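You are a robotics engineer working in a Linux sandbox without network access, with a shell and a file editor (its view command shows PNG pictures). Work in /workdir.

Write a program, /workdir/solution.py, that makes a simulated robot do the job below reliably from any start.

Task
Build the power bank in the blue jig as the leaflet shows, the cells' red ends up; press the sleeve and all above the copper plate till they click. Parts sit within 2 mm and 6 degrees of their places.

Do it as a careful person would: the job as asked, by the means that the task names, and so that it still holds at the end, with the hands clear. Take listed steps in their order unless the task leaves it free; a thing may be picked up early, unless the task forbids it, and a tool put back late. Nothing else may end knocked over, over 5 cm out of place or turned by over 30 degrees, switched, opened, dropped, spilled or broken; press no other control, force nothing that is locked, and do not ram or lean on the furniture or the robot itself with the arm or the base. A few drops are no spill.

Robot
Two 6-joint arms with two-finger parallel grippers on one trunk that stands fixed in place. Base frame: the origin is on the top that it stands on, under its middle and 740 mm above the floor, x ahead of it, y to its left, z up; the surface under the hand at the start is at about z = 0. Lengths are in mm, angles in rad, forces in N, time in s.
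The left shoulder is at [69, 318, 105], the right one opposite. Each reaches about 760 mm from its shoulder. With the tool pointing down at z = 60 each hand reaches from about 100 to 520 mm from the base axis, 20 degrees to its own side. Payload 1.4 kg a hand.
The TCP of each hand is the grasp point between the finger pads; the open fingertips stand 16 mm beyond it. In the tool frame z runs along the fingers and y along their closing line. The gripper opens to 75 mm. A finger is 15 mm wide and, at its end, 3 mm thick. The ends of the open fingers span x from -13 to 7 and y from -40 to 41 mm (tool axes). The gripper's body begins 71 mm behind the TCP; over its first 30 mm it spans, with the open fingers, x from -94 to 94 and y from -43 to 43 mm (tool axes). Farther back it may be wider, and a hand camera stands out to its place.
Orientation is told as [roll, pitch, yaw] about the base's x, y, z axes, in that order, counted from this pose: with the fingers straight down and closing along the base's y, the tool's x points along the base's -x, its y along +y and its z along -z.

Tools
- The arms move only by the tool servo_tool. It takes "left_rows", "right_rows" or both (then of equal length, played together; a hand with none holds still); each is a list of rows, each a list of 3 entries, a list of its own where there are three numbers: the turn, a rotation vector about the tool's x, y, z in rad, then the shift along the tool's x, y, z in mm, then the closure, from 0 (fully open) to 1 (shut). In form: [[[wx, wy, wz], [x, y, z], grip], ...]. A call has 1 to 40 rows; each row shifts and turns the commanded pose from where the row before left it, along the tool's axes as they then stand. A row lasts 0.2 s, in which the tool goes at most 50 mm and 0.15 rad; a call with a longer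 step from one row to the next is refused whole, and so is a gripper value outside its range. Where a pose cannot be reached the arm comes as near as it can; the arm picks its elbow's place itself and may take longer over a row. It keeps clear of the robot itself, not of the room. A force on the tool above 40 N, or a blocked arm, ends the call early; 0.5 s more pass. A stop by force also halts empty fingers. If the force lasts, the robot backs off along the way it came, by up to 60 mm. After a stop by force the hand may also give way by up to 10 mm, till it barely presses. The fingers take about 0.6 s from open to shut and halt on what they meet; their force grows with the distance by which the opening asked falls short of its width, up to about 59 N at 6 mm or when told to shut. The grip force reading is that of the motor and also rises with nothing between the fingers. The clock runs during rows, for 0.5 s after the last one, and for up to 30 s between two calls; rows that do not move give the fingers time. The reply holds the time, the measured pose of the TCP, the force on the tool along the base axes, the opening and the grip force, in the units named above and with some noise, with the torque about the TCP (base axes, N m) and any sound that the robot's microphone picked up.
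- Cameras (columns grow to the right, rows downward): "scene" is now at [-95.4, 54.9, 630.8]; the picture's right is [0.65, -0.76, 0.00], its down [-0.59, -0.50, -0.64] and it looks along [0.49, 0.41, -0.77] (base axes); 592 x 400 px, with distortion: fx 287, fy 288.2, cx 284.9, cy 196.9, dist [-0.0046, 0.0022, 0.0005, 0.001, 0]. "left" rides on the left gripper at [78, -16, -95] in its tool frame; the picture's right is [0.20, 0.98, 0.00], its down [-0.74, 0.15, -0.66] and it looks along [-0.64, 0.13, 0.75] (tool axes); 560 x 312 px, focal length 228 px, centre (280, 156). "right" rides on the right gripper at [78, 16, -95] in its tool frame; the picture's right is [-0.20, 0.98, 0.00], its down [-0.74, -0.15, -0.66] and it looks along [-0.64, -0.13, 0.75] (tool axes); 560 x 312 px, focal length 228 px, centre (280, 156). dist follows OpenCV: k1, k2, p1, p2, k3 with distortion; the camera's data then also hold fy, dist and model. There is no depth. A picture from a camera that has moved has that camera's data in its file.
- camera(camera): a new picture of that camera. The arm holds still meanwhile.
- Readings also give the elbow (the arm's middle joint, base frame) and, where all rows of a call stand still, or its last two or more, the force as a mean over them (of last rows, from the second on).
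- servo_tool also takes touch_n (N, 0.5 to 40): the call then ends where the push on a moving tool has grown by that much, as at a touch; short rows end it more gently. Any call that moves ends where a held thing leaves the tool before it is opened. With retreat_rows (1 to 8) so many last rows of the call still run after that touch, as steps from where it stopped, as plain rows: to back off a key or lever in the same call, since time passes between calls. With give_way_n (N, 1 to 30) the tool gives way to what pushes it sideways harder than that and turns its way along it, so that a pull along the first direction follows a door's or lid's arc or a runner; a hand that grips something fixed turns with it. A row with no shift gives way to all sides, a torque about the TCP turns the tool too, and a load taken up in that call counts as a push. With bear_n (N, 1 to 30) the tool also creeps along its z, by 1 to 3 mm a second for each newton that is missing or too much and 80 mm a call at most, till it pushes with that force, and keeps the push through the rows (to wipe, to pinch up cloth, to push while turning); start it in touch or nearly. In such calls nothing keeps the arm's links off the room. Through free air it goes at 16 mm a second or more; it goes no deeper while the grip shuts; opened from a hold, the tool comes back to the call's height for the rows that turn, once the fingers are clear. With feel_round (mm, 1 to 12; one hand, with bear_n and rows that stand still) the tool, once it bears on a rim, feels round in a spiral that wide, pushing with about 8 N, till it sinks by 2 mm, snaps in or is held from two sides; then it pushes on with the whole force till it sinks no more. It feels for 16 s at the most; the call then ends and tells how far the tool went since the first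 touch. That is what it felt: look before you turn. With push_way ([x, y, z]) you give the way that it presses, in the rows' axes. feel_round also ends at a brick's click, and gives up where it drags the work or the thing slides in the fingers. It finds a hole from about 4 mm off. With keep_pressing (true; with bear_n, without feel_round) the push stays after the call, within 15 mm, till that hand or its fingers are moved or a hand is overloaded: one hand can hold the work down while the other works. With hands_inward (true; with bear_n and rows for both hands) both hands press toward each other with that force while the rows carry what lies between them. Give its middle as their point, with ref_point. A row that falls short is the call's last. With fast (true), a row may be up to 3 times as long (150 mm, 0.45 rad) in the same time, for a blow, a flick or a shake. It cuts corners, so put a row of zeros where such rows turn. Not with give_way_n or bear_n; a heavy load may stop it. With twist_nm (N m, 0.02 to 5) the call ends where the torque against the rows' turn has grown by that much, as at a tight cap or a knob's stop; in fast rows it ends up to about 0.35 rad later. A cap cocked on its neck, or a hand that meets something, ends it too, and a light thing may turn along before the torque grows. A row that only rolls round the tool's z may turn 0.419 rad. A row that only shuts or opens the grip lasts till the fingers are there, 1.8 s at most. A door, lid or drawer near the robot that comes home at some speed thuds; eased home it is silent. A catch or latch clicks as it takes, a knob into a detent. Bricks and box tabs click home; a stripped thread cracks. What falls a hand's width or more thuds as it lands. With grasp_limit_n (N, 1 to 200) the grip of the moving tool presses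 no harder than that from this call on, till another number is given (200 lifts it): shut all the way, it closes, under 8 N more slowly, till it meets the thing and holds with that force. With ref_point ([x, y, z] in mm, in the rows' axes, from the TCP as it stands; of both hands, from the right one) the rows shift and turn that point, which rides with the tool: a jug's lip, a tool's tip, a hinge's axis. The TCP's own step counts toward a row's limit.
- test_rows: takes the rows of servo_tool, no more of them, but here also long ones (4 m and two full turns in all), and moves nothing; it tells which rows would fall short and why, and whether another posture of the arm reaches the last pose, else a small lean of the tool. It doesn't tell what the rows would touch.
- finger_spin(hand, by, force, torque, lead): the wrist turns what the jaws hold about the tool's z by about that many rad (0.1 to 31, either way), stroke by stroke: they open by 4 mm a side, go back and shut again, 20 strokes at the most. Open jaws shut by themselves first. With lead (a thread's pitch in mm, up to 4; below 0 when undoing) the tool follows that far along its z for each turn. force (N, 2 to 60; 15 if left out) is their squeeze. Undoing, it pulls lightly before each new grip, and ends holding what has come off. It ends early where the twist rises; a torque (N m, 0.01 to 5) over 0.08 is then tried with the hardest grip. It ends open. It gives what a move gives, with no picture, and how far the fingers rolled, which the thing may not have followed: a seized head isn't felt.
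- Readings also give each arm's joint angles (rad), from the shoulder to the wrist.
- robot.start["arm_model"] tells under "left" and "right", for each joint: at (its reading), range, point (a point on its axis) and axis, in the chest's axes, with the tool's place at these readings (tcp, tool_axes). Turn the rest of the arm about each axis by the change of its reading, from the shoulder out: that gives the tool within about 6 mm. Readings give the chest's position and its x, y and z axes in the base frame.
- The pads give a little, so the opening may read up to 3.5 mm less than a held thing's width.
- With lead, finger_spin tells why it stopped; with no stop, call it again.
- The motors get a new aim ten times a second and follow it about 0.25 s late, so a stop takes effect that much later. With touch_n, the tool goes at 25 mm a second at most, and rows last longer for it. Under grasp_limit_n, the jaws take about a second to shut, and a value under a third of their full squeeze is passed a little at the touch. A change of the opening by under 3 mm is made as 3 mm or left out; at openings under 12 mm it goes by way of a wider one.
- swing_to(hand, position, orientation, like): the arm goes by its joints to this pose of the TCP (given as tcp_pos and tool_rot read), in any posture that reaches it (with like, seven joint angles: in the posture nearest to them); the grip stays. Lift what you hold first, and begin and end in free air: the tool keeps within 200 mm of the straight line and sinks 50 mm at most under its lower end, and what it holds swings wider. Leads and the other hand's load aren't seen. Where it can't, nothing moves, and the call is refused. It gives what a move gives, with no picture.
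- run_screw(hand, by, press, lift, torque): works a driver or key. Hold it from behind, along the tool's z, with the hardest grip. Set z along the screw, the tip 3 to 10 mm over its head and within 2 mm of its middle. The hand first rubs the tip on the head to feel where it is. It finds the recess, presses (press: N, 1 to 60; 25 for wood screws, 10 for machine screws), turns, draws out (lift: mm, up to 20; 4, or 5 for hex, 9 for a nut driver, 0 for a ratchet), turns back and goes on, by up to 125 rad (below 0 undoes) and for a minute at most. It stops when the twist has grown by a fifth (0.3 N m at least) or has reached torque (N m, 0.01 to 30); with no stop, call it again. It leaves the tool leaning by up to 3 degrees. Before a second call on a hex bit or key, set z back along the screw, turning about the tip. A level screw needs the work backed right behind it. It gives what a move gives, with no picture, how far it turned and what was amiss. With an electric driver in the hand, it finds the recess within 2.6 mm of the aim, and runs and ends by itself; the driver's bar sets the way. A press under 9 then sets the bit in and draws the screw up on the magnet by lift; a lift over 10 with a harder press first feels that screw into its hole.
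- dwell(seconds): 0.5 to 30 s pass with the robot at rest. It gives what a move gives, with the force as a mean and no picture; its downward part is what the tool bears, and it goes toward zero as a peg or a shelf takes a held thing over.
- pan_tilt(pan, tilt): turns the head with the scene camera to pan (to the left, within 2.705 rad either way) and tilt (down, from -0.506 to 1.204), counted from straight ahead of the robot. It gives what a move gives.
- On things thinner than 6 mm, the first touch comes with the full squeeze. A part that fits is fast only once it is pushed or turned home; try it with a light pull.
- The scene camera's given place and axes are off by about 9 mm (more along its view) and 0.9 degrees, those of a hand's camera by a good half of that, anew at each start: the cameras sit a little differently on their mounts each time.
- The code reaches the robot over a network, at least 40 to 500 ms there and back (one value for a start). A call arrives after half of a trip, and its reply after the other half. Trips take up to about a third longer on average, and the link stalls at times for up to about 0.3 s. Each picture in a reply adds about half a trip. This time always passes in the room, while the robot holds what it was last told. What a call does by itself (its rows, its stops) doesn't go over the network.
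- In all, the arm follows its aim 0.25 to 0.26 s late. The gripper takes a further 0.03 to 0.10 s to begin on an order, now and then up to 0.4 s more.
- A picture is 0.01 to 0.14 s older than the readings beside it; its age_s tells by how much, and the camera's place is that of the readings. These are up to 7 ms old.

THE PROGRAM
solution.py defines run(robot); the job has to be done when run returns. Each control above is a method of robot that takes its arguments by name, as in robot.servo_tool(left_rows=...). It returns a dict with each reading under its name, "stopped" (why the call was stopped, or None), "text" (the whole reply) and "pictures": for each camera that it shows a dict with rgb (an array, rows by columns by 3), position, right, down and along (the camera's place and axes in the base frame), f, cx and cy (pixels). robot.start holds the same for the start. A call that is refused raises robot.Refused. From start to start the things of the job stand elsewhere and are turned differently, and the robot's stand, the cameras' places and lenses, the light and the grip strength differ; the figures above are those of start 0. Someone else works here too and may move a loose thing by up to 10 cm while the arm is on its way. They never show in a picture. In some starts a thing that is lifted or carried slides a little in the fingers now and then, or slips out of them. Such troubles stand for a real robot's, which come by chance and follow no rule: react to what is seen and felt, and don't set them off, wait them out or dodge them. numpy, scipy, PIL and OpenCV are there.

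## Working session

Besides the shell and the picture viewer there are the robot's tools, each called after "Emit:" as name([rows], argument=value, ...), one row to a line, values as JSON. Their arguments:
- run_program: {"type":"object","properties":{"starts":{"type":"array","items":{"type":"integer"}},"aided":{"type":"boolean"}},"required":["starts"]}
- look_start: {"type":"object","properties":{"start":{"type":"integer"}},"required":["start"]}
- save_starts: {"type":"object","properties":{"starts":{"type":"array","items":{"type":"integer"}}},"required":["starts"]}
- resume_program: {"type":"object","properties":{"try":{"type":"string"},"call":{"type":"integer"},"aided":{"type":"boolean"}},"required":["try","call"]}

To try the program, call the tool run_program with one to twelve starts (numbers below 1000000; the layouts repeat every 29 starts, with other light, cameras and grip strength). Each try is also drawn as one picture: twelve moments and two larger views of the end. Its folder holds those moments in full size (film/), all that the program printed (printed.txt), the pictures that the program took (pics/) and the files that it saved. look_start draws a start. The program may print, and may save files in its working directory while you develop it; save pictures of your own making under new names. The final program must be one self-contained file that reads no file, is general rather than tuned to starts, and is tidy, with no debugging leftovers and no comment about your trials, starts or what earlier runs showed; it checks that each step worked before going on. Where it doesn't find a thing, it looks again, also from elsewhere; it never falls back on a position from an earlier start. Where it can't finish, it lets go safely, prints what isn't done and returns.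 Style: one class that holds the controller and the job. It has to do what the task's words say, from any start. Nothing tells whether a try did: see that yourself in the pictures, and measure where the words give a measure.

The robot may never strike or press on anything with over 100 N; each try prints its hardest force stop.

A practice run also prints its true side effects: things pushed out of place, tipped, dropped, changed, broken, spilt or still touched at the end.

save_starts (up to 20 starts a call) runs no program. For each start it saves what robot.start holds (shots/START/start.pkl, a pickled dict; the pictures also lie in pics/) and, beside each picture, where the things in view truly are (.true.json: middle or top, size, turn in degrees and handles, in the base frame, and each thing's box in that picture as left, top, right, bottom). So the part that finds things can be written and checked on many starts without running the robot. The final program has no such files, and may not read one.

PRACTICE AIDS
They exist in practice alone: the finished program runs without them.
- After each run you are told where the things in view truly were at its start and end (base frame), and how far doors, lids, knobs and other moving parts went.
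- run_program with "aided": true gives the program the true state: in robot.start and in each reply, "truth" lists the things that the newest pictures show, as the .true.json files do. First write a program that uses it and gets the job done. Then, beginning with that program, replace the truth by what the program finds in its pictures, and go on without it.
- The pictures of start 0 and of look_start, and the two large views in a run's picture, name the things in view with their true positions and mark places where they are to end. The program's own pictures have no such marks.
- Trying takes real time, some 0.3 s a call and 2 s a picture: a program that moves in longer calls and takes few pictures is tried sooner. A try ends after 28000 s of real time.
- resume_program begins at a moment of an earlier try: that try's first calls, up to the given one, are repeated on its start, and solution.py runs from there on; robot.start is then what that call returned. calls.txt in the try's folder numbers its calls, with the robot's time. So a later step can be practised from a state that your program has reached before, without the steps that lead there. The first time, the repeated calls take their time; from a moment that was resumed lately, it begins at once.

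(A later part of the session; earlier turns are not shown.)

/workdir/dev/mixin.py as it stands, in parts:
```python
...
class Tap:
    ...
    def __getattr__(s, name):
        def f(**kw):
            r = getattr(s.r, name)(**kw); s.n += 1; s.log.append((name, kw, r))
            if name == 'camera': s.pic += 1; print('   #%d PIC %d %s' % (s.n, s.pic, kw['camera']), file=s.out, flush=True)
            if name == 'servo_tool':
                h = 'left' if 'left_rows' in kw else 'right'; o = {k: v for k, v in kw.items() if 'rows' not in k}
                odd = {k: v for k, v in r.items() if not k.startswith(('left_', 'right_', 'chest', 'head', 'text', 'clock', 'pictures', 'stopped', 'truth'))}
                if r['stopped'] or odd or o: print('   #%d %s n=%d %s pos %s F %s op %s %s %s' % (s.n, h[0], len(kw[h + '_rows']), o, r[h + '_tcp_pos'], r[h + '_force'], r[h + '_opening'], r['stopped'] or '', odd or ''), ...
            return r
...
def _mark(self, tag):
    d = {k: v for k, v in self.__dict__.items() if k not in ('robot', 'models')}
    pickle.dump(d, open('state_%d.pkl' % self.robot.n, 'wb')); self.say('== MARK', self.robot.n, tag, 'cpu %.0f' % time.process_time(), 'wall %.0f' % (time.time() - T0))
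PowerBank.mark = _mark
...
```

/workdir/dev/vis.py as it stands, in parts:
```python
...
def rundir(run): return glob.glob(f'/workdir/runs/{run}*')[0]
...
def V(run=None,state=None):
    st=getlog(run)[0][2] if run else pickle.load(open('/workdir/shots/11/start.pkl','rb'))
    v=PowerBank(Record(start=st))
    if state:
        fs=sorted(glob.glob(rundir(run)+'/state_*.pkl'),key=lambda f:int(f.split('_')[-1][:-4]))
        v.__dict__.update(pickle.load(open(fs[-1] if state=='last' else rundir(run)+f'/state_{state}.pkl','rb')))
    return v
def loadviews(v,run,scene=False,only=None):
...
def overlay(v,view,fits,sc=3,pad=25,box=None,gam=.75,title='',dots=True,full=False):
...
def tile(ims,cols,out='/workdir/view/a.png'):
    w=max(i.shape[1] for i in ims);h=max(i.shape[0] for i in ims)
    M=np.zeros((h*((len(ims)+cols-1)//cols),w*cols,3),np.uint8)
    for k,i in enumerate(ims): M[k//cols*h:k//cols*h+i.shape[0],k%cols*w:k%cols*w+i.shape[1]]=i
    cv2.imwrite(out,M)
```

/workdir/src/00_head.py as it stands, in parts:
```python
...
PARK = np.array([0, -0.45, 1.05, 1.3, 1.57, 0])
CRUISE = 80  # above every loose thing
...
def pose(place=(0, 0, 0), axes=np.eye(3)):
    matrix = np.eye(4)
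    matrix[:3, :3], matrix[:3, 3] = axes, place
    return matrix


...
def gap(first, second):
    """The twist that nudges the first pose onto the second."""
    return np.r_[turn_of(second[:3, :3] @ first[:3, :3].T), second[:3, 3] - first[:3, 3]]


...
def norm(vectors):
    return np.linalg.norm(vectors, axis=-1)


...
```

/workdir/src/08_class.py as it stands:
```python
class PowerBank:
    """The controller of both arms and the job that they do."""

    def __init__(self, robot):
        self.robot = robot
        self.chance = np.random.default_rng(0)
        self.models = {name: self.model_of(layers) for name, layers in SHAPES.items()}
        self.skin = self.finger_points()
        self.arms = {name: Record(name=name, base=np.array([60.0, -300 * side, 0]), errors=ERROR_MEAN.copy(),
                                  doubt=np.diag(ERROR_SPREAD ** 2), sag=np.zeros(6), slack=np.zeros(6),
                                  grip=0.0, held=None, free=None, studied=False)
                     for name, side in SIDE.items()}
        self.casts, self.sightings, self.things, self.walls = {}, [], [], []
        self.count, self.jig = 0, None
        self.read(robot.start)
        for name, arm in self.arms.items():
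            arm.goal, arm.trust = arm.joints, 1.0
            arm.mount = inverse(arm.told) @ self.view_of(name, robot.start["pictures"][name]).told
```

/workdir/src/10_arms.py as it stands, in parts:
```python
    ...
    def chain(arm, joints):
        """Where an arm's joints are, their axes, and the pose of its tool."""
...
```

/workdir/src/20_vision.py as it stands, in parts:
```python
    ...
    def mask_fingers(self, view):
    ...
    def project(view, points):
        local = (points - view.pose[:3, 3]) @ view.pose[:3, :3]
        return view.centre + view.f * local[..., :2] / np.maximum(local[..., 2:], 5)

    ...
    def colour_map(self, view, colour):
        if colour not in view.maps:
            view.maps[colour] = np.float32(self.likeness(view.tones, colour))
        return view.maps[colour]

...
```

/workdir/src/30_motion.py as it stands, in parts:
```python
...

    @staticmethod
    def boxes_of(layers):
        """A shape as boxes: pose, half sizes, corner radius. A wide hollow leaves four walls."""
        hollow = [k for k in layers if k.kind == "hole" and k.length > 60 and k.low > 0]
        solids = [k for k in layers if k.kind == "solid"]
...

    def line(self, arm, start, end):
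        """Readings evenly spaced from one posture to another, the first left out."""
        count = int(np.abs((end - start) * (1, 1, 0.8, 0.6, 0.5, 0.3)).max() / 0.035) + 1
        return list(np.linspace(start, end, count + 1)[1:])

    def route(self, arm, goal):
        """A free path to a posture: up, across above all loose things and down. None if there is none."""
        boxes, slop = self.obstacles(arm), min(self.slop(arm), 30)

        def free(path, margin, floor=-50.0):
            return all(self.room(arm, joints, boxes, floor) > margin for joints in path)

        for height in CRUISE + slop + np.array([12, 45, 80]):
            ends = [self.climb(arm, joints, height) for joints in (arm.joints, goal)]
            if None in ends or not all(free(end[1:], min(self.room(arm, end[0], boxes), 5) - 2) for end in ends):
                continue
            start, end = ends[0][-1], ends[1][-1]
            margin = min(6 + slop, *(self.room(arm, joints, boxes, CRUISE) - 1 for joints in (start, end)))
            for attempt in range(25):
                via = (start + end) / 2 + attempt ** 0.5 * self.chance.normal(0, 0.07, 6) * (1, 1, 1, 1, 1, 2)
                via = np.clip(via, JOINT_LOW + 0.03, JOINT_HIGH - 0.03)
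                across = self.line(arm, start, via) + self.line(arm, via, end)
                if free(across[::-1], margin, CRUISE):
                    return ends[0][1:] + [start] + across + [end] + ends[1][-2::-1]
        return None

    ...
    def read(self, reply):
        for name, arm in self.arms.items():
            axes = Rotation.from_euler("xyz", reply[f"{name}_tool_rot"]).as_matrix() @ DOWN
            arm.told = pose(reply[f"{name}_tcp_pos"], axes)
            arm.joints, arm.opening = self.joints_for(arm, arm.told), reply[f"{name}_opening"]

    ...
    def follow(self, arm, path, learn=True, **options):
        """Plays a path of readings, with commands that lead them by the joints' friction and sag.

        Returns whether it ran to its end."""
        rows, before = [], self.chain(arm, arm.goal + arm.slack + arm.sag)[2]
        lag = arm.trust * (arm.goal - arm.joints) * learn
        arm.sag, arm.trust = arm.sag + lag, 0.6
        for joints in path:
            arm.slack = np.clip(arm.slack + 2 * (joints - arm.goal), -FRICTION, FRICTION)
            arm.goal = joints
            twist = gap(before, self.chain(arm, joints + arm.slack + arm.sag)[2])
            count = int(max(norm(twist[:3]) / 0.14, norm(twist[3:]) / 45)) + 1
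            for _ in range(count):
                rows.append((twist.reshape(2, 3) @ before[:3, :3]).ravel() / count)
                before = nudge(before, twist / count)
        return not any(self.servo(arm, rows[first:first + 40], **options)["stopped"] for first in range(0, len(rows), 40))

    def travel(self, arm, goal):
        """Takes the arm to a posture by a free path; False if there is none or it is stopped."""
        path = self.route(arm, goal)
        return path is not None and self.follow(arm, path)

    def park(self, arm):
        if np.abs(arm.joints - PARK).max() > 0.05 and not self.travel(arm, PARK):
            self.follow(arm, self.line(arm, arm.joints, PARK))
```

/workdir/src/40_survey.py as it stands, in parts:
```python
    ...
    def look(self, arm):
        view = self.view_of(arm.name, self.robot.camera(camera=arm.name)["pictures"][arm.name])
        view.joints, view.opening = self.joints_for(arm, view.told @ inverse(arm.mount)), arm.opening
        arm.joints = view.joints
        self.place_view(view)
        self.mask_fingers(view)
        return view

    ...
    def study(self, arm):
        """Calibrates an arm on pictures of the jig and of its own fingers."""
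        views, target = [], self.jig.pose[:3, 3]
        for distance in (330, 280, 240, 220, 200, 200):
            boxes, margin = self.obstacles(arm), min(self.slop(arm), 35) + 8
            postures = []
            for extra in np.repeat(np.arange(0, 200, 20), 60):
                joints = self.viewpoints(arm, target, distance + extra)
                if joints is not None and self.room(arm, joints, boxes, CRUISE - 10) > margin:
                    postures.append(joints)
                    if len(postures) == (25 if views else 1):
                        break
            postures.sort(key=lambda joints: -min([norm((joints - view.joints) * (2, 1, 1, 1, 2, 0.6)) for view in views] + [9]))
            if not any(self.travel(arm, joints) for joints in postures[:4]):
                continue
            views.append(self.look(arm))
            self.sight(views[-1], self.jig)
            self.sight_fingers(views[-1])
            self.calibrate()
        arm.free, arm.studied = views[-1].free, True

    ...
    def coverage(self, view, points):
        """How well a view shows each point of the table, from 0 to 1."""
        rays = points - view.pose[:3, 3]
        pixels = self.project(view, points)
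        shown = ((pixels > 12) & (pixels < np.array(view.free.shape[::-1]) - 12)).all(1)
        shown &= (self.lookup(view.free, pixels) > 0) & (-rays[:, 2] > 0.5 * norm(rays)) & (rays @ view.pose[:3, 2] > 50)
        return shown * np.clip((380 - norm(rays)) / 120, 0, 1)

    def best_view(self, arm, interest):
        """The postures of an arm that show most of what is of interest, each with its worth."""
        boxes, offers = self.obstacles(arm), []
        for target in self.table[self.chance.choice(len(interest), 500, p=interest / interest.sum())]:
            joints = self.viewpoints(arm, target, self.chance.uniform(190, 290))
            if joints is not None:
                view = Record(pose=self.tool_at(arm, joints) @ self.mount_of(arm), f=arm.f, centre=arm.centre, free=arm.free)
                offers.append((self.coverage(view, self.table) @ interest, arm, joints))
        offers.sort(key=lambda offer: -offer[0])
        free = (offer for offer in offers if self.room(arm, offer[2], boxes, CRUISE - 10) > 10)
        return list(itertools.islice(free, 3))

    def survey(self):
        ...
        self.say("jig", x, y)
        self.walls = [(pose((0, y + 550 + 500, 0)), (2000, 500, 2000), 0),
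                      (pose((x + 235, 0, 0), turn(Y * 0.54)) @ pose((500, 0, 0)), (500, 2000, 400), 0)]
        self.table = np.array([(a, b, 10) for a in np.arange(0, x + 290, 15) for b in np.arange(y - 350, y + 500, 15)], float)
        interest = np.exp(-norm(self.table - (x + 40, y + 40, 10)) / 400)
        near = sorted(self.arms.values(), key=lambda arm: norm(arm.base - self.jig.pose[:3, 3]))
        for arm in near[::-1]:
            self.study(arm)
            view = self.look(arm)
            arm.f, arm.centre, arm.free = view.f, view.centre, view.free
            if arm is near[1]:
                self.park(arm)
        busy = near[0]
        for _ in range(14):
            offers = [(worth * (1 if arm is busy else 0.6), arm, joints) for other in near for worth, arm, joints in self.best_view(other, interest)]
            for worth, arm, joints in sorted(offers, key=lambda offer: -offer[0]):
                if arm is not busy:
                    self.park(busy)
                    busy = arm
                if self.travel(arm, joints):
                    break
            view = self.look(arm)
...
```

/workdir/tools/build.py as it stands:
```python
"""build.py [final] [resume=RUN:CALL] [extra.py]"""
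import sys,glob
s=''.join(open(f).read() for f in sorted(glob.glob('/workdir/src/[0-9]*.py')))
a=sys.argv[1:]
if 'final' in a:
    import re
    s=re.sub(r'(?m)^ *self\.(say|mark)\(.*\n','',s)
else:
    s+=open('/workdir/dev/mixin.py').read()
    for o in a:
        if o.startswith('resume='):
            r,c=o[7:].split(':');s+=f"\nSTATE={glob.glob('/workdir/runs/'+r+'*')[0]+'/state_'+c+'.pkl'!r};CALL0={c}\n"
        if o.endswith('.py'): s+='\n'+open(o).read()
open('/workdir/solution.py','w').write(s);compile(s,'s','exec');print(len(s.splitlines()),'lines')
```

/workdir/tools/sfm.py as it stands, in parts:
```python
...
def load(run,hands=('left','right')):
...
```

View /workdir/runs/010_start40/film.png

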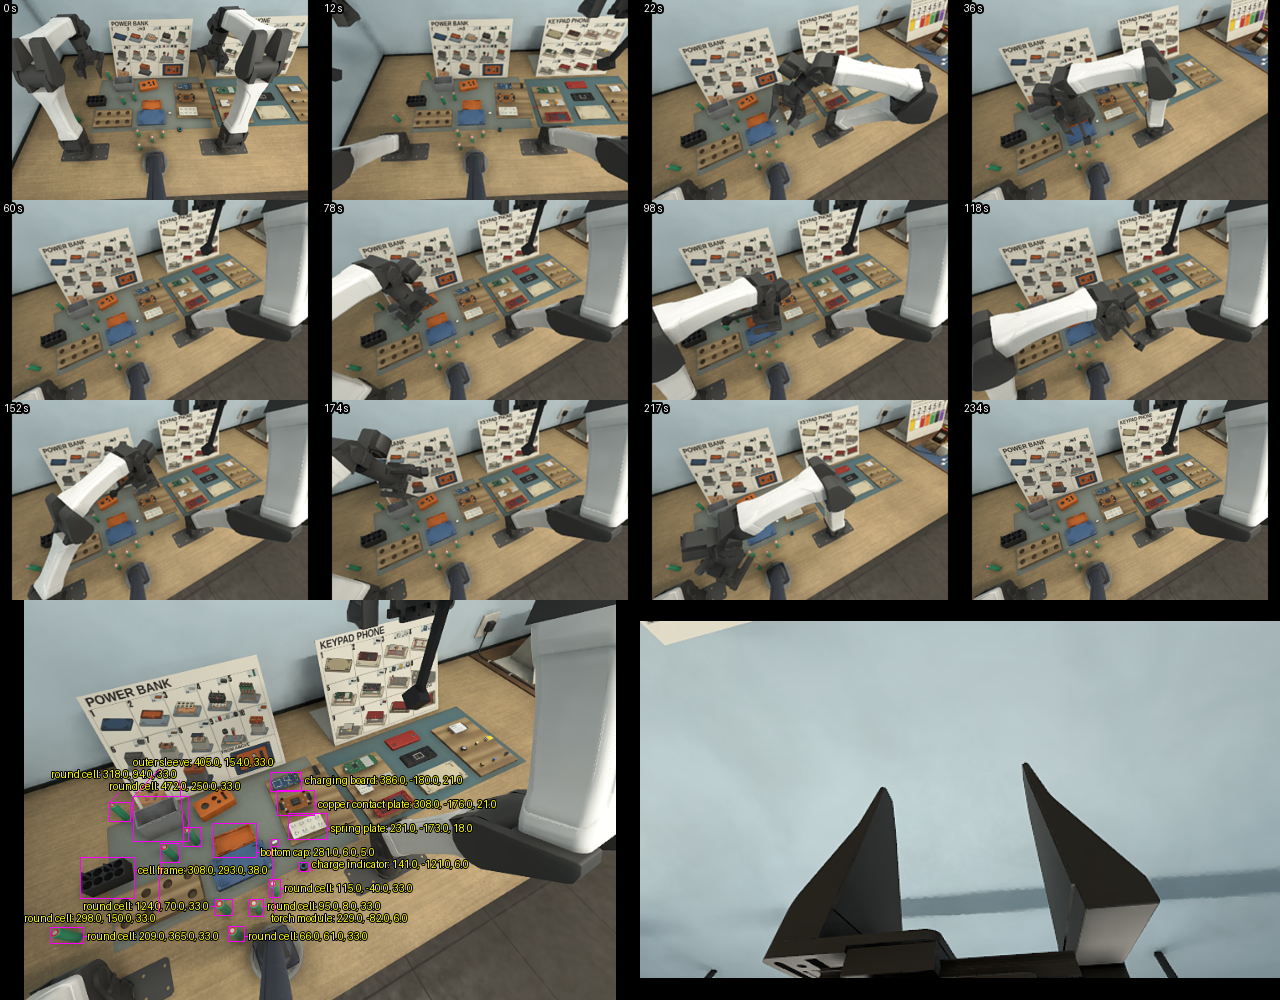

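```bash
cd /workdir; sed -i "s/'stopped', 'truth'))}/'stopped', 'truth')) and 'allow a turn' not in k}/" dev/mixin.py; cat > tools/segs.py <<'E'
exec(open('/workdir/dev/vis.py').read())
run=sys.argv[1];v=V(run,'last');W=loadviews(v,run,True,list(map(int,sys.argv[2:])))
PAL=dict(blue=(255,0,0),orange=(0,140,255),green=(0,255,0),red=(0,0,255),cyan=(255,255,0),black=(60,0,60),grey=(170,170,170),white=(255,255,255),yellow=(0,255,255))
ims=[]
for w in W:
    if w.camera!='scene': v.mask_fingers(w)
    s=np.zeros(w.image.shape,np.uint8)+np.uint8([40,70,90])
    for c,p in PAL.items(): s[(v.colour_map(w,c)>.6)&(w.free>0)]=p
    ims+=[overlay(v,w,[],1,title=w.name,full=True),s if w.camera=='scene' else s[::-1,::-1]]
tile(ims,2 if len(W)<4 else 4)
E
python tools/segs.py 010 17 18 19 20 21 22 23 27
```

```text
(no output)
```

View /workdir/view/a.png

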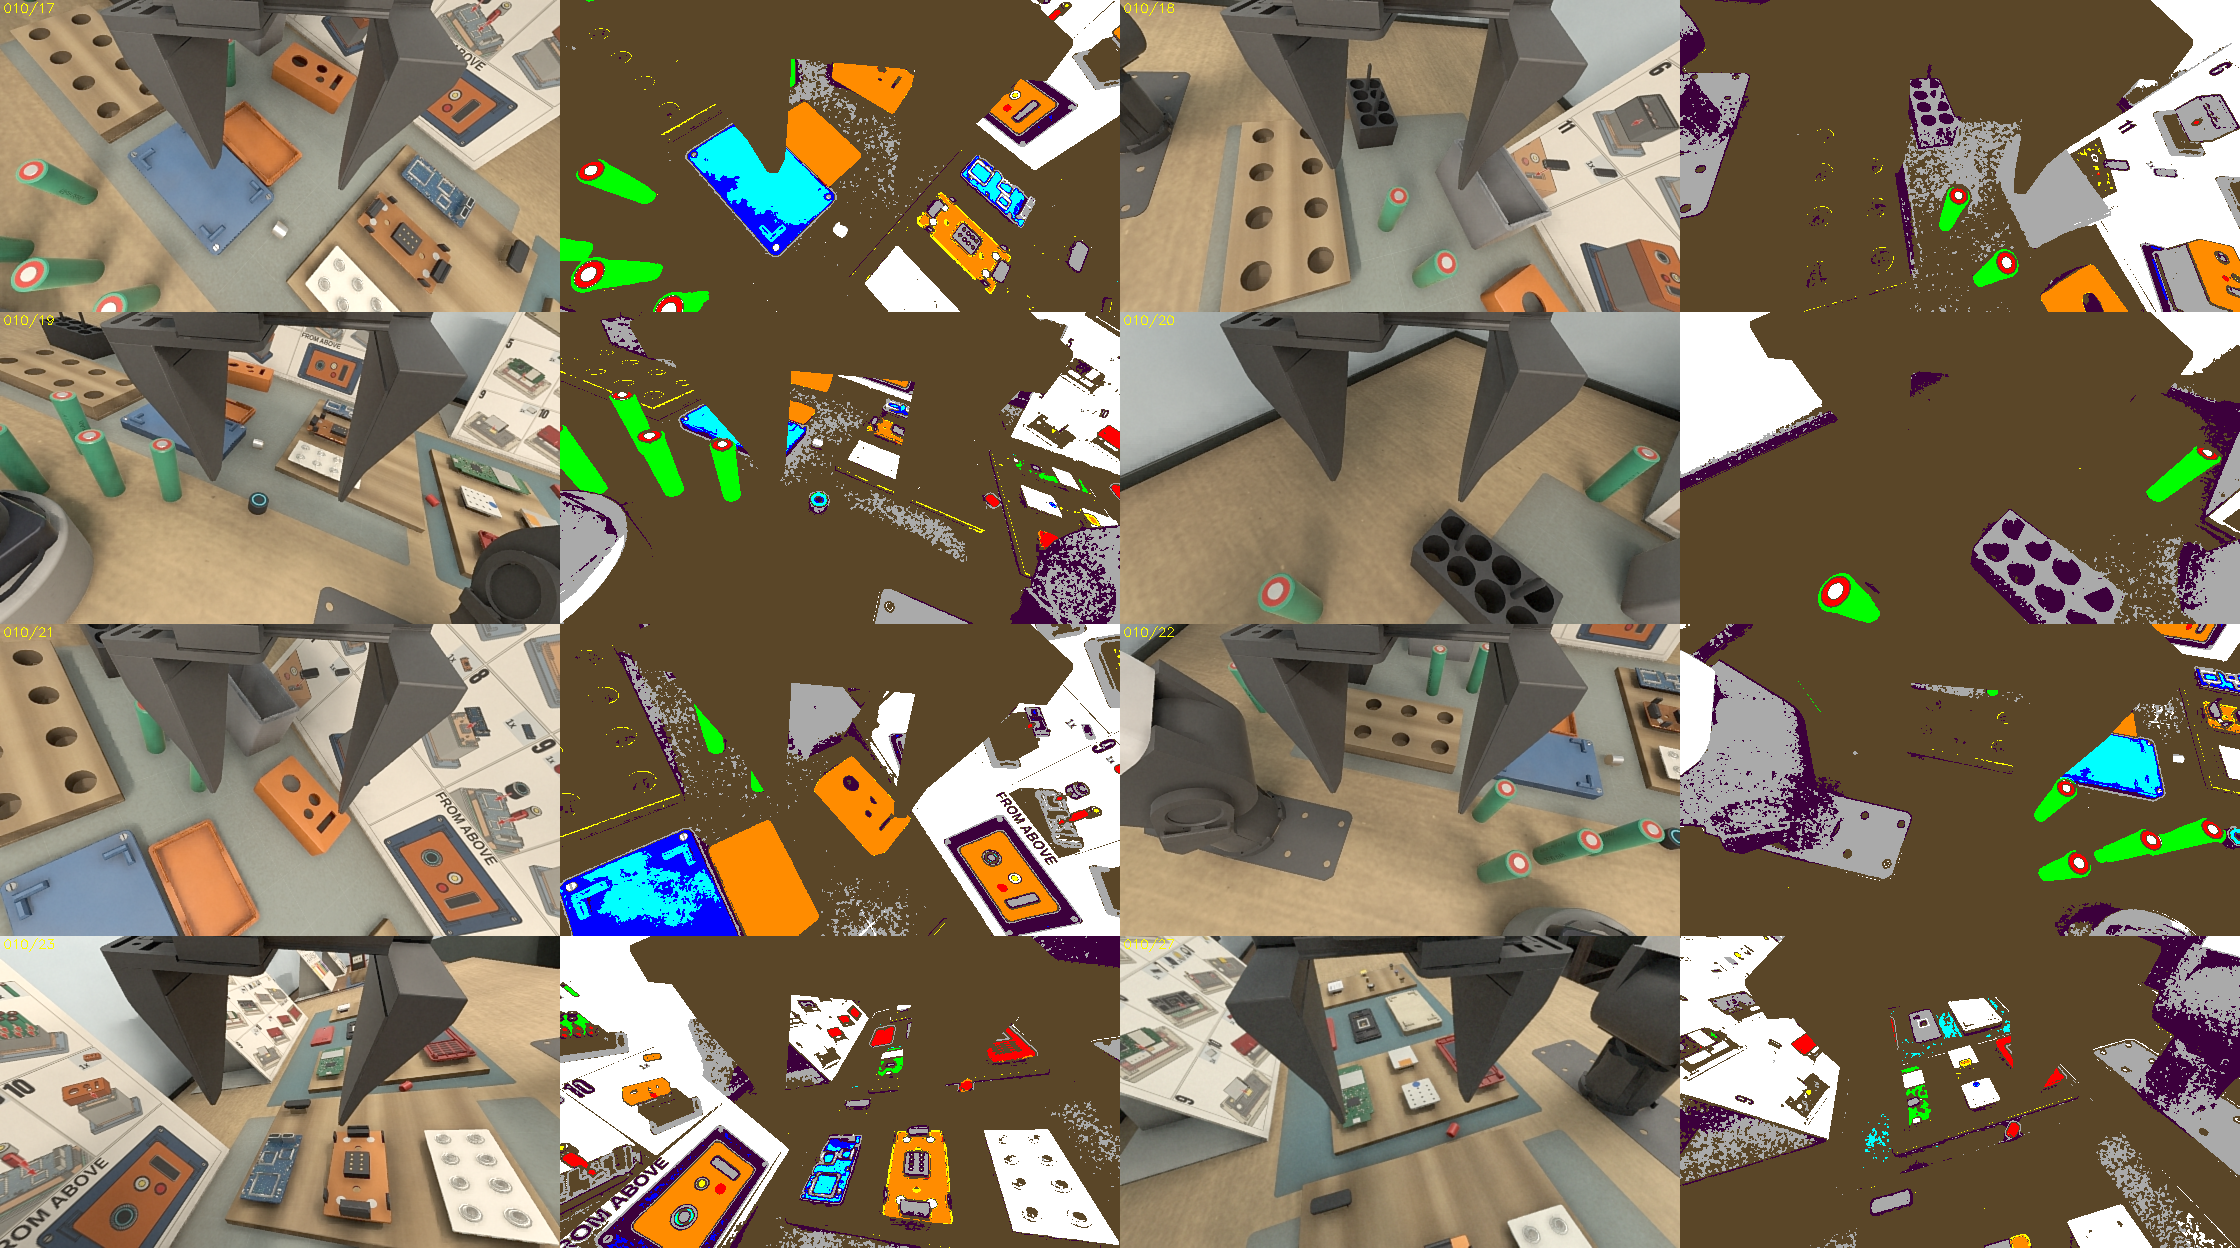

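```bash
cd /workdir; python - <<'E'
s=open('src/30_motion.py').read()
s=s.replace('''    def route(self, arm, goal):''','''    def thin(self, arm, path, step):
        """As few readings of a path as keep each row under a step; the first is left out."""
        tools = [self.chain(arm, joints)[2] for joints in path]
        kept, last = [], tools[0]
        for joints, tool, following in zip(path[1:], tools[1:], tools[2:]):
            twist = gap(last, following)
            if max(norm(twist[:3]) * 320, norm(twist[3:])) > step:
                kept, last = kept + [joints], tool
        return kept + path[1:][-1:]

    def route(self, arm, goal):''')
s=s.replace('''                if free(across[::-1], margin, CRUISE):
                    return ends[0][1:] + [start] + across + [end] + ends[1][-2::-1]
''','''                if free(across[::-2], margin, CRUISE):
                    up, down = self.thin(arm, ends[0], 26), self.thin(arm, ends[1][::-1], 26)
                    return up + up[-1:] + self.thin(arm, [start] + across, 42) + [end][:len(down)] + down
''')
s=s.replace('''    def line(self, arm, start, end):
        """Readings evenly spaced from one posture to another, the first left out."""
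        count = int(np.abs((end - start) * (1, 1, 0.8, 0.6, 0.5, 0.3)).max() / 0.035) + 1''','''    @staticmethod
    def line(start, end):
        """Readings evenly spaced from one posture to another, the first left out."""
        count = int(np.abs((end - start) * (1, 1, 0.8, 0.6, 0.5, 0.5)).max() / 0.015) + 1''')
s=s.replace("self.line(arm, start, via) + self.line(arm, via, end)","self.line(start, via) + self.line(via, end)")
s=s.replace('''        if np.abs(arm.joints - PARK).max() > 0.05 and not self.travel(arm, PARK):
            self.follow(arm, self.line(arm, arm.joints, PARK))
''','''        if np.abs(arm.joints - PARK).max() > 0.05 and not (arm.studied and self.travel(arm, PARK)):
            self.follow(arm, self.thin(arm, [arm.joints] + self.line(arm.joints, PARK), 42))
''').replace("norm(twist[:3]) / 0.14, norm(twist[3:]) / 45","norm(twist[:3]) / 0.148, norm(twist[3:]) / 49")
open('src/30_motion.py','w').write(s)
s=open('src/40_survey.py').read()
s=s.replace("            self.follow(arm, self.line(arm, arm.joints, PARK))","            self.park(arm)")
s=s.replace("""            view = self.look(arm)
            arm.f, arm.centre, arm.free = view.f, view.centre, view.free
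""","").replace("arm.free, arm.studied = views[-1].free, True","arm.last, arm.studied = views[-1], True")
s=s.replace("f=arm.f, centre=arm.centre, free=arm.free)","f=arm.last.f, centre=arm.last.centre, free=arm.last.free)")
s=s.replace("(330, 280, 240, 220, 200, 200)","(330, 270, 230, 200, 200)").replace("for _ in range(14)","for _ in range(13)")
open('src/40_survey.py','w').write(s)
s=open('src/08_class.py').read()
s=s.replace("free=None","last=None")
open('src/08_class.py','w').write(s)
s=open('dev/mixin.py').read()
s=s.replace("    pickle.dump(d, open","    for a in self.arms.values():\n        if a.last: a.last.maps = {}\n    pickle.dump(d, open")
open('dev/mixin.py','w').write(s)
E
python tools/build.py
```

```text
991 lines
```

Emit:
run_program(starts=[35,47,48,54], aided=true)

```text
start 35: the program ran to its end; ended at 150 s after 54 calls; force stops 0; side effects: none; picture: runs/011_start35/film.png
truly, at the start (base frame, mm): bottom cap middle [353.0, 195.0, 5.0], turned -77.0 degrees; spring plate middle [184.0, 11.0, 18.0], turned -89.0 degrees; cell frame middle [279.0, 565.0, 38.0], turned -8.0 degrees; round cell middle [198.0, 182.0, 33.0], turned -170.0 degrees; round cell middle [429.0, 444.0, 33.0], turned 137.0 degrees; round cell middle [167.0, 416.0, 33.0], turned 107.0 degrees; round cell middle [101.0, 506.0, 33.0], turned -72.0 degrees; round cell middle [141.0, 181.0, 33.0], turned -84.0 degrees; round cell middle [339.0, 492.0, 33.0], turned -64.0 degrees; round cell middle [331.0, 415.0, 33.0], turned -159.0 degrees; round cell middle [381.0, 463.0, 33.0], turned -54.0 degrees; copper contact plate middle [262.0, 13.0, 21.0], turned -89.0 degrees; outer sleeve middle [415.0, 335.0, 33.0], turned -160.0 degrees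; charging board middle [340.0, 14.0, 21.0], turned -89.0 degrees; charge indicator middle [347.0, 198.0, 9.0], turned 19.0 degrees; torch module middle [145.0, 321.0, 6.0], turned -62.0 degrees
truly, at the end (base frame, mm): bottom cap middle [353.0, 195.0, 5.0], turned -77.0 degrees; spring plate middle [184.0, 11.0, 18.0], turned -89.0 degrees; cell frame middle [279.0, 565.0, 38.0], turned -8.0 degrees; round cell middle [198.0, 182.0, 33.0], turned -170.0 degrees; round cell middle [429.0, 444.0, 33.0], turned 137.0 degrees; round cell middle [167.0, 416.0, 33.0], turned 107.0 degrees; round cell middle [141.0, 181.0, 33.0], turned -84.0 degrees; round cell middle [339.0, 492.0, 33.0], turned -64.0 degrees; round cell middle [331.0, 415.0, 33.0], turned -159.0 degrees; round cell middle [381.0, 463.0, 33.0], turned -54.0 degrees; copper contact plate middle [262.0, 13.0, 21.0], turned -89.0 degrees; outer sleeve middle [415.0, 335.0, 33.0], turned -160.0 degrees; charging board middle [340.0, 14.0, 21.0], turned -89.0 degrees; charge indicator middle [347.0, 198.0, 9.0], turned 19.0 degrees; torch module middle [145.0, 321.0, 6.0], turned -62.0 degrees; top cap middle [451.0, 186.0, 13.0], turned -82.0 degrees

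start 47: the program ran to its end; ended at 138 s after 55 calls; force stops 0; side effects: none; picture: runs/011_start47/film.png
truly, at the start (base frame, mm): bottom cap middle [336.0, -91.0, 5.0], turned -89.0 degrees; spring plate middle [296.0, -224.0, 18.0], turned -111.0 degrees; cell frame middle [419.0, 53.0, 38.0], turned 18.0 degrees; round cell middle [167.0, -100.0, 33.0], turned -27.0 degrees; round cell middle [171.0, -13.0, 33.0], turned 179.0 degrees; round cell middle [164.0, 158.0, 33.0], turned -164.0 degrees; round cell middle [488.0, 185.0, 33.0], turned -63.0 degrees; round cell middle [473.0, 127.0, 33.0], turned 126.0 degrees; round cell middle [131.0, 22.0, 33.0], turned -139.0 degrees; round cell middle [343.0, 119.0, 33.0], turned 31.0 degrees; round cell middle [114.0, -102.0, 33.0], turned -105.0 degrees; copper contact plate middle [369.0, -252.0, 21.0], turned -111.0 degrees; outer sleeve middle [404.0, 175.0, 33.0], turned 90.0 degrees; charging board middle [442.0, -280.0, 21.0], turned -111.0 degrees; charge indicator middle [233.0, -280.0, 11.0], turned 78.0 degrees; torch module middle [139.0, -152.0, 6.0], turned 113.0 degrees
truly, at the end (base frame, mm): bottom cap middle [336.0, -91.0, 5.0], turned -89.0 degrees; spring plate middle [296.0, -224.0, 18.0], turned -111.0 degrees; cell frame middle [419.0, 53.0, 38.0], turned 18.0 degrees; round cell middle [167.0, -100.0, 33.0], turned -27.0 degrees; round cell middle [171.0, -13.0, 33.0], turned 179.0 degrees; round cell middle [164.0, 158.0, 33.0], turned -164.0 degrees; round cell middle [488.0, 185.0, 33.0], turned -63.0 degrees; round cell middle [473.0, 127.0, 33.0], turned 126.0 degrees; round cell middle [131.0, 22.0, 33.0], turned -139.0 degrees; round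 cell middle [343.0, 119.0, 33.0], turned 31.0 degrees; round cell middle [114.0, -102.0, 33.0], turned -105.0 degrees; copper contact plate middle [369.0, -252.0, 21.0], turned -111.0 degrees; outer sleeve middle [404.0, 175.0, 33.0], turned 90.0 degrees; charging board middle [442.0, -280.0, 21.0], turned -111.0 degrees; charge indicator middle [233.0, -280.0, 11.0], turned 78.0 degrees; torch module middle [139.0, -152.0, 6.0], turned 113.0 degrees

start 48: the program ran to its end; ended at 137 s after 54 calls; force stops 0; side effects: none; picture: runs/011_start48/film.png
truly, at the start (base frame, mm): bottom cap middle [357.0, 129.0, 5.0], turned 113.0 degrees; spring plate middle [269.0, -41.0, 18.0], turned -90.0 degrees; cell frame middle [452.0, 223.0, 38.0], turned -81.0 degrees; round cell middle [76.0, 91.0, 33.0], turned 98.0 degrees; round cell middle [194.0, 32.0, 33.0], turned -21.0 degrees; round cell middle [210.0, 464.0, 33.0], turned 8.0 degrees; round cell middle [205.0, 124.0, 33.0], turned 86.0 degrees; round cell middle [468.0, 302.0, 33.0], turned 148.0 degrees; round cell middle [122.0, 12.0, 33.0], turned 49.0 degrees; round cell middle [67.0, 454.0, 9.0], turned -4.0 degrees; round cell middle [380.0, 282.0, 33.0], turned 27.0 degrees; copper contact plate middle [347.0, -41.0, 21.0], turned -90.0 degrees; outer sleeve middle [438.0, 430.0, 33.0], turned 115.0 degrees; charging board middle [425.0, -40.0, 21.0], turned -90.0 degrees; charge indicator middle [347.0, 36.0, 6.0], turned 114.0 degrees; torch module middle [396.0, -178.0, 6.0], turned 1.0 degrees
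truly, at the end (base frame, mm): bottom cap middle [357.0, 129.0, 5.0], turned 113.0 degrees; spring plate middle [269.0, -41.0, 18.0], turned -90.0 degrees; cell frame middle [452.0, 223.0, 38.0], turned -81.0 degrees; round cell middle [76.0, 91.0, 33.0], turned 98.0 degrees; round cell middle [194.0, 32.0, 33.0], turned -21.0 degrees; round cell middle [210.0, 464.0, 33.0], turned 8.0 degrees; round cell middle [205.0, 124.0, 33.0], turned 86.0 degrees; round cell middle [468.0, 302.0, 33.0], turned 148.0 degrees; round cell middle [122.0, 12.0, 33.0], turned 49.0 degrees; round cell middle [380.0, 282.0, 33.0], turned 27.0 degrees; copper contact plate middle [347.0, -41.0, 21.0], turned -90.0 degrees; outer sleeve middle [438.0, 430.0, 33.0], turned 115.0 degrees; charging board middle [425.0, -40.0, 21.0], turned -90.0 degrees; charge indicator middle [347.0, 36.0, 6.0], turned 114.0 degrees; top cap middle [471.0, 109.0, 13.0], turned -86.0 degrees; port cover middle [425.0, -135.0, 20.0], turned -90.0 degrees

start 54: the program ran to its end; ended at 116 s after 52 calls; force stops 0; side effects: none; picture: runs/011_start54/film.png
truly, at the start (base frame, mm): bottom cap middle [299.0, -164.0, 5.0], turned -80.0 degrees; spring plate middle [181.0, -325.0, 18.0], turned -84.0 degrees; cell frame middle [373.0, 117.0, 38.0], turned 93.0 degrees; round cell middle [107.0, 60.0, 33.0], turned -165.0 degrees; round cell middle [150.0, -118.0, 33.0], turned -81.0 degrees; round cell middle [441.0, -322.0, 33.0], turned 118.0 degrees; round cell middle [425.0, -26.0, 33.0], turned -158.0 degrees; round cell middle [22.0, 87.0, 33.0], turned -74.0 degrees; round cell middle [142.0, 210.0, 33.0], turned 16.0 degrees; round cell middle [242.0, -57.0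, 33.0], turned -175.0 degrees; round cell middle [116.0, -183.0, 33.0], turned 38.0 degrees; copper contact plate middle [259.0, -317.0, 21.0], turned -84.0 degrees; outer sleeve middle [310.0, 211.0, 33.0], turned 0.0 degrees; charging board middle [336.0, -309.0, 21.0], turned -84.0 degrees; button cap middle [133.0, -9.0, 5.0], turned -170.0 degrees; top cap middle [408.0, -121.0, 13.0], turned -106.0 degrees
truly, at the end (base frame, mm): bottom cap middle [299.0, -164.0, 5.0], turned -80.0 degrees; spring plate middle [181.0, -325.0, 18.0], turned -84.0 degrees; cell frame middle [373.0, 117.0, 38.0], turned 93.0 degrees; round cell middle [107.0, 60.0, 33.0], turned -165.0 degrees; round cell middle [150.0, -118.0, 33.0], turned -81.0 degrees; round cell middle [441.0, -322.0, 33.0], turned 118.0 degrees; round cell middle [425.0, -26.0, 33.0], turned -158.0 degrees; round cell middle [22.0, 87.0, 33.0], turned -74.0 degrees; round cell middle [142.0, 210.0, 33.0], turned 16.0 degrees; round cell middle [242.0, -57.0, 33.0], turned -175.0 degrees; round cell middle [116.0, -183.0, 33.0], turned 38.0 degrees; copper contact plate middle [259.0, -317.0, 21.0], turned -84.0 degrees; outer sleeve middle [310.0, 211.0, 33.0], turned 0.0 degrees; charging board middle [336.0, -309.0, 21.0], turned -84.0 degrees; charge indicator middle [241.0, -452.0, 11.0], turned -173.0 degrees; button cap middle [133.0, -9.0, 5.0], turned -170.0 degrees
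```

```bash
cd /workdir; tail -qn1 runs/011*/log.txt; grep -h -E "sight|stop|reach" runs/011*/log.txt | cut -c1-150
```

```text
== MARK 54 end cpu 8 wall 115
== MARK 55 end cpu 8 wall 112
== MARK 54 end cpu 8 wall 114
== MARK 52 end cpu 8 wall 100
sight right jig 0.72 1.0 46.53 [ -1.55   2.27  -1.21   8.81  -9.57 -16.71]
sight right jig 0.76 1.0 37.0 [-0.46  0.74  0.03 -2.26 -3.84  2.98]
sight right jig 0.71 1.0 34.69 [ 0.66 -0.8   0.06  3.08  1.91  4.61]
sight right jig 0.78 1.0 34.33 [-0.04  0.19 -0.33  1.82 -1.15 -0.08]
sight right jig 0.65 1.0 34.04 [ 0.19  0.06 -0.14 -0.23  2.02  0.83]
sight left jig 0.62 1.0 37.46 [ -1.39  -0.08   3.31 -11.39  -0.03   2.33]
sight left jig 0.64 1.0 15.0 [ 1.29  0.49  0.13 -3.93  1.87 -2.72]
sight left jig 0.61 0.95 9.33 [ 0.44  0.11 -0.43 -1.72 -0.26 -1.76]
sight left jig 0.63 0.91 8.62 [-0.04 -0.06  0.23  1.11  0.02  0.35]
sight left jig 0.55 0.97 8.91 [ 0.05  0.05 -0.47 -1.82 -0.19 -0.68]
sight left jig 0.59 1.0 40.06 [ -2.71  -0.7   -1.1   -0.98 -21.42  14.52]
sight left jig 0.51 1.0 30.22 [ 0.79 -0.5   0.29  1.48  1.96 -6.08]
sight left jig 0.55 1.0 27.55 [-0.38  0.04 -0.34  0.26  0.25 -0.47]
sight left jig 0.68 1.0 27.17 [-0.12 -0.42  0.16 -0.09 -0.5   1.42]
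sight left jig 0.68 1.0 27.07 [-0.11 -0.15  0.16  0.01  0.65  0.58]
sight right jig 0.73 1.0 40.44 [-0.58  0.59 -1.56 14.79 -0.41 -8.34]
sight right jig 0.77 1.0 14.77 [ 0.11 -1.31  0.23  5.93  2.38  5.04]
sight right jig 0.72 1.0 9.6 [ 0.09 -0.03 -0.    0.79 -1.1   0.34]
sight right jig 0.73 0.93 9.72 [-0.06 -0.03 -0.18 -0.95  0.76 -0.39]
sight right jig 0.68 1.0 8.75 [-0.13  0.01 -0.02 -1.13 -0.04 -0.27]
sight right jig 0.63 1.0 43.27 [ 5.11 -4.09 -2.34 12.83 36.13 36.22]
sight right jig 0.71 1.0 34.61 [ 2.2  -1.73  0.53  0.73 11.21  1.73]
sight right jig 0.57 0.92 30.82 [ 0.4  -0.44 -0.87 -1.97 10.26 -8.23]
sight right jig 0.7 0.91 29.75 [ 0.53 -0.25  0.25 -1.   -0.32 -1.54]
sight right jig 0.7 0.98 29.0 [ 0.5  -0.4   0.25 -1.52  3.81  1.68]
sight left jig 0.68 1.0 38.63 [ -2.44  -0.     2.21  27.39 -18.31  12.06]
sight left jig 0.64 1.0 15.98 [ 0.75  0.85  0.88  1.67 -2.12 -1.8 ]
sight left jig 0.68 0.99 9.86 [-0.48 -0.27  0.04 -1.12 -1.78  2.71]
sight left jig 0.58 0.93 9.06 [-0.19  0.04  0.08  0.16  1.33  0.74]
sight left jig 0.61 0.99 8.78 [ 0.01  0.12 -0.11 -0.74 -0.09  0.1 ]
sight left jig 0.76 1.0 43.98 [-0.46 -1.02  1.33  0.41 -8.86 10.64]
sight left jig 0.69 1.0 32.52 [-1.27 -1.07 -0.29 -1.15 -5.1   5.11]
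sight left jig 0.63 1.0 31.68 [-0.04 -0.18  0.36  3.26 -1.01  0.07]
sight left jig 0.62 1.0 30.85 [ 0.18 -0.1   0.65  2.91  1.09 -2.27]
sight left jig 0.7 0.99 30.51 [ 0.05 -0.1  -0.07 -2.56  0.63 -1.72]
sight right jig 0.54 1.0 37.99 [ 0.43 -2.55  4.71 21.75 16.48  3.22]
sight right jig 0.58 1.0 15.53 [ -1.23   0.83  -0.48 -14.51  -2.74  -5.21]
sight right jig 0.55 1.0 9.42 [-0.51  0.36  0.18 -2.   -2.08 -0.11]
sight right jig 0.54 1.0 9.26 [ 0.52 -0.1  -0.28 -1.23 -1.95  1.01]
```

```bash
cd /workdir
cat > tools/gt.py <<'E'
import json,glob,pickle,numpy as np
NAME={'round cell':'cell','copper contact plate':'copper plate','outer sleeve':'sleeve','charging board':'board','charge indicator':'indicator','torch module':'torch','button cap':'button'}
def truth(layout,run=None):
    T={}
    def put(L):
        for t in L:
            p=t.get('middle') or t.get('top');n=NAME.get(t['name'],t['name']);T.setdefault((n,round(p[0]/4),round(p[1]/4)) if n=='cell' else n,(n,np.array(p,float),t))
    for f in glob.glob(f'/workdir/shots/{layout%29}/pics/*.true.json'):
        d=json.load(open(f));put(d if isinstance(d,list) else d['things'])
    for r in ([run] if run else []):
        for n,k,rep in pickle.load(open(r+'/log.pkl','rb')): put(rep.get('truth') or [])
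    out=[]
    for n,p,t in T.values():
        if not any(n==m and np.linalg.norm(p-q)<6 for m,q,_ in out): out.append((n,p,t))
    return out
E
python - <<'E'
exec(open('/workdir/tools/gt.py').read())
T=truth(35,'runs/011_start35');print(T[0]);print([(n,p.tolist()) for n,p,t in T if n!='cell'])
exec(open('/workdir/dev/vis.py').read())
ims=[]
for run in ['010_start40','011_start35','011_start47','011_start48','011_start54']:
    v=V(run,'last');W=loadviews(v,run);T=truth(int(run[9:]),rundir(run))
    for w in W: v.mask_fingers(w)
    for name in ('torch','button','indicator','port cover'):
        p=[q for n,q,_ in T if n==name]
        if not p: ims+=[np.zeros((10,10,3),np.uint8)]*2;continue
        p=p[0]+[4,0,0];C=sorted([(norm(w.pose[:3,3]-p),i) for i,w in enumerate(W) if v.coverage(w,p[None])[0]>0])[:2]
        for d,i in C:
            w=W[i];px=v.project(w,p);ims.append(overlay(v,w,[Record(count=1,seen=Record(pixels=px[None]))],box=(200,200),pad=int(26*228/d),dots=False,title='%s %.0f'%(w.name,d)))
        ims+=[np.zeros((10,10,3),np.uint8)]*(2-len(C))
tile(ims,8)
E
```

```text
Traceback (most recent call last):
  File "<stdin>", line 2, in <module>
  File "<string>", line 9, in truth
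  File "<string>", line 7, in put
TypeError: 'NoneType' object is not subscriptable
```

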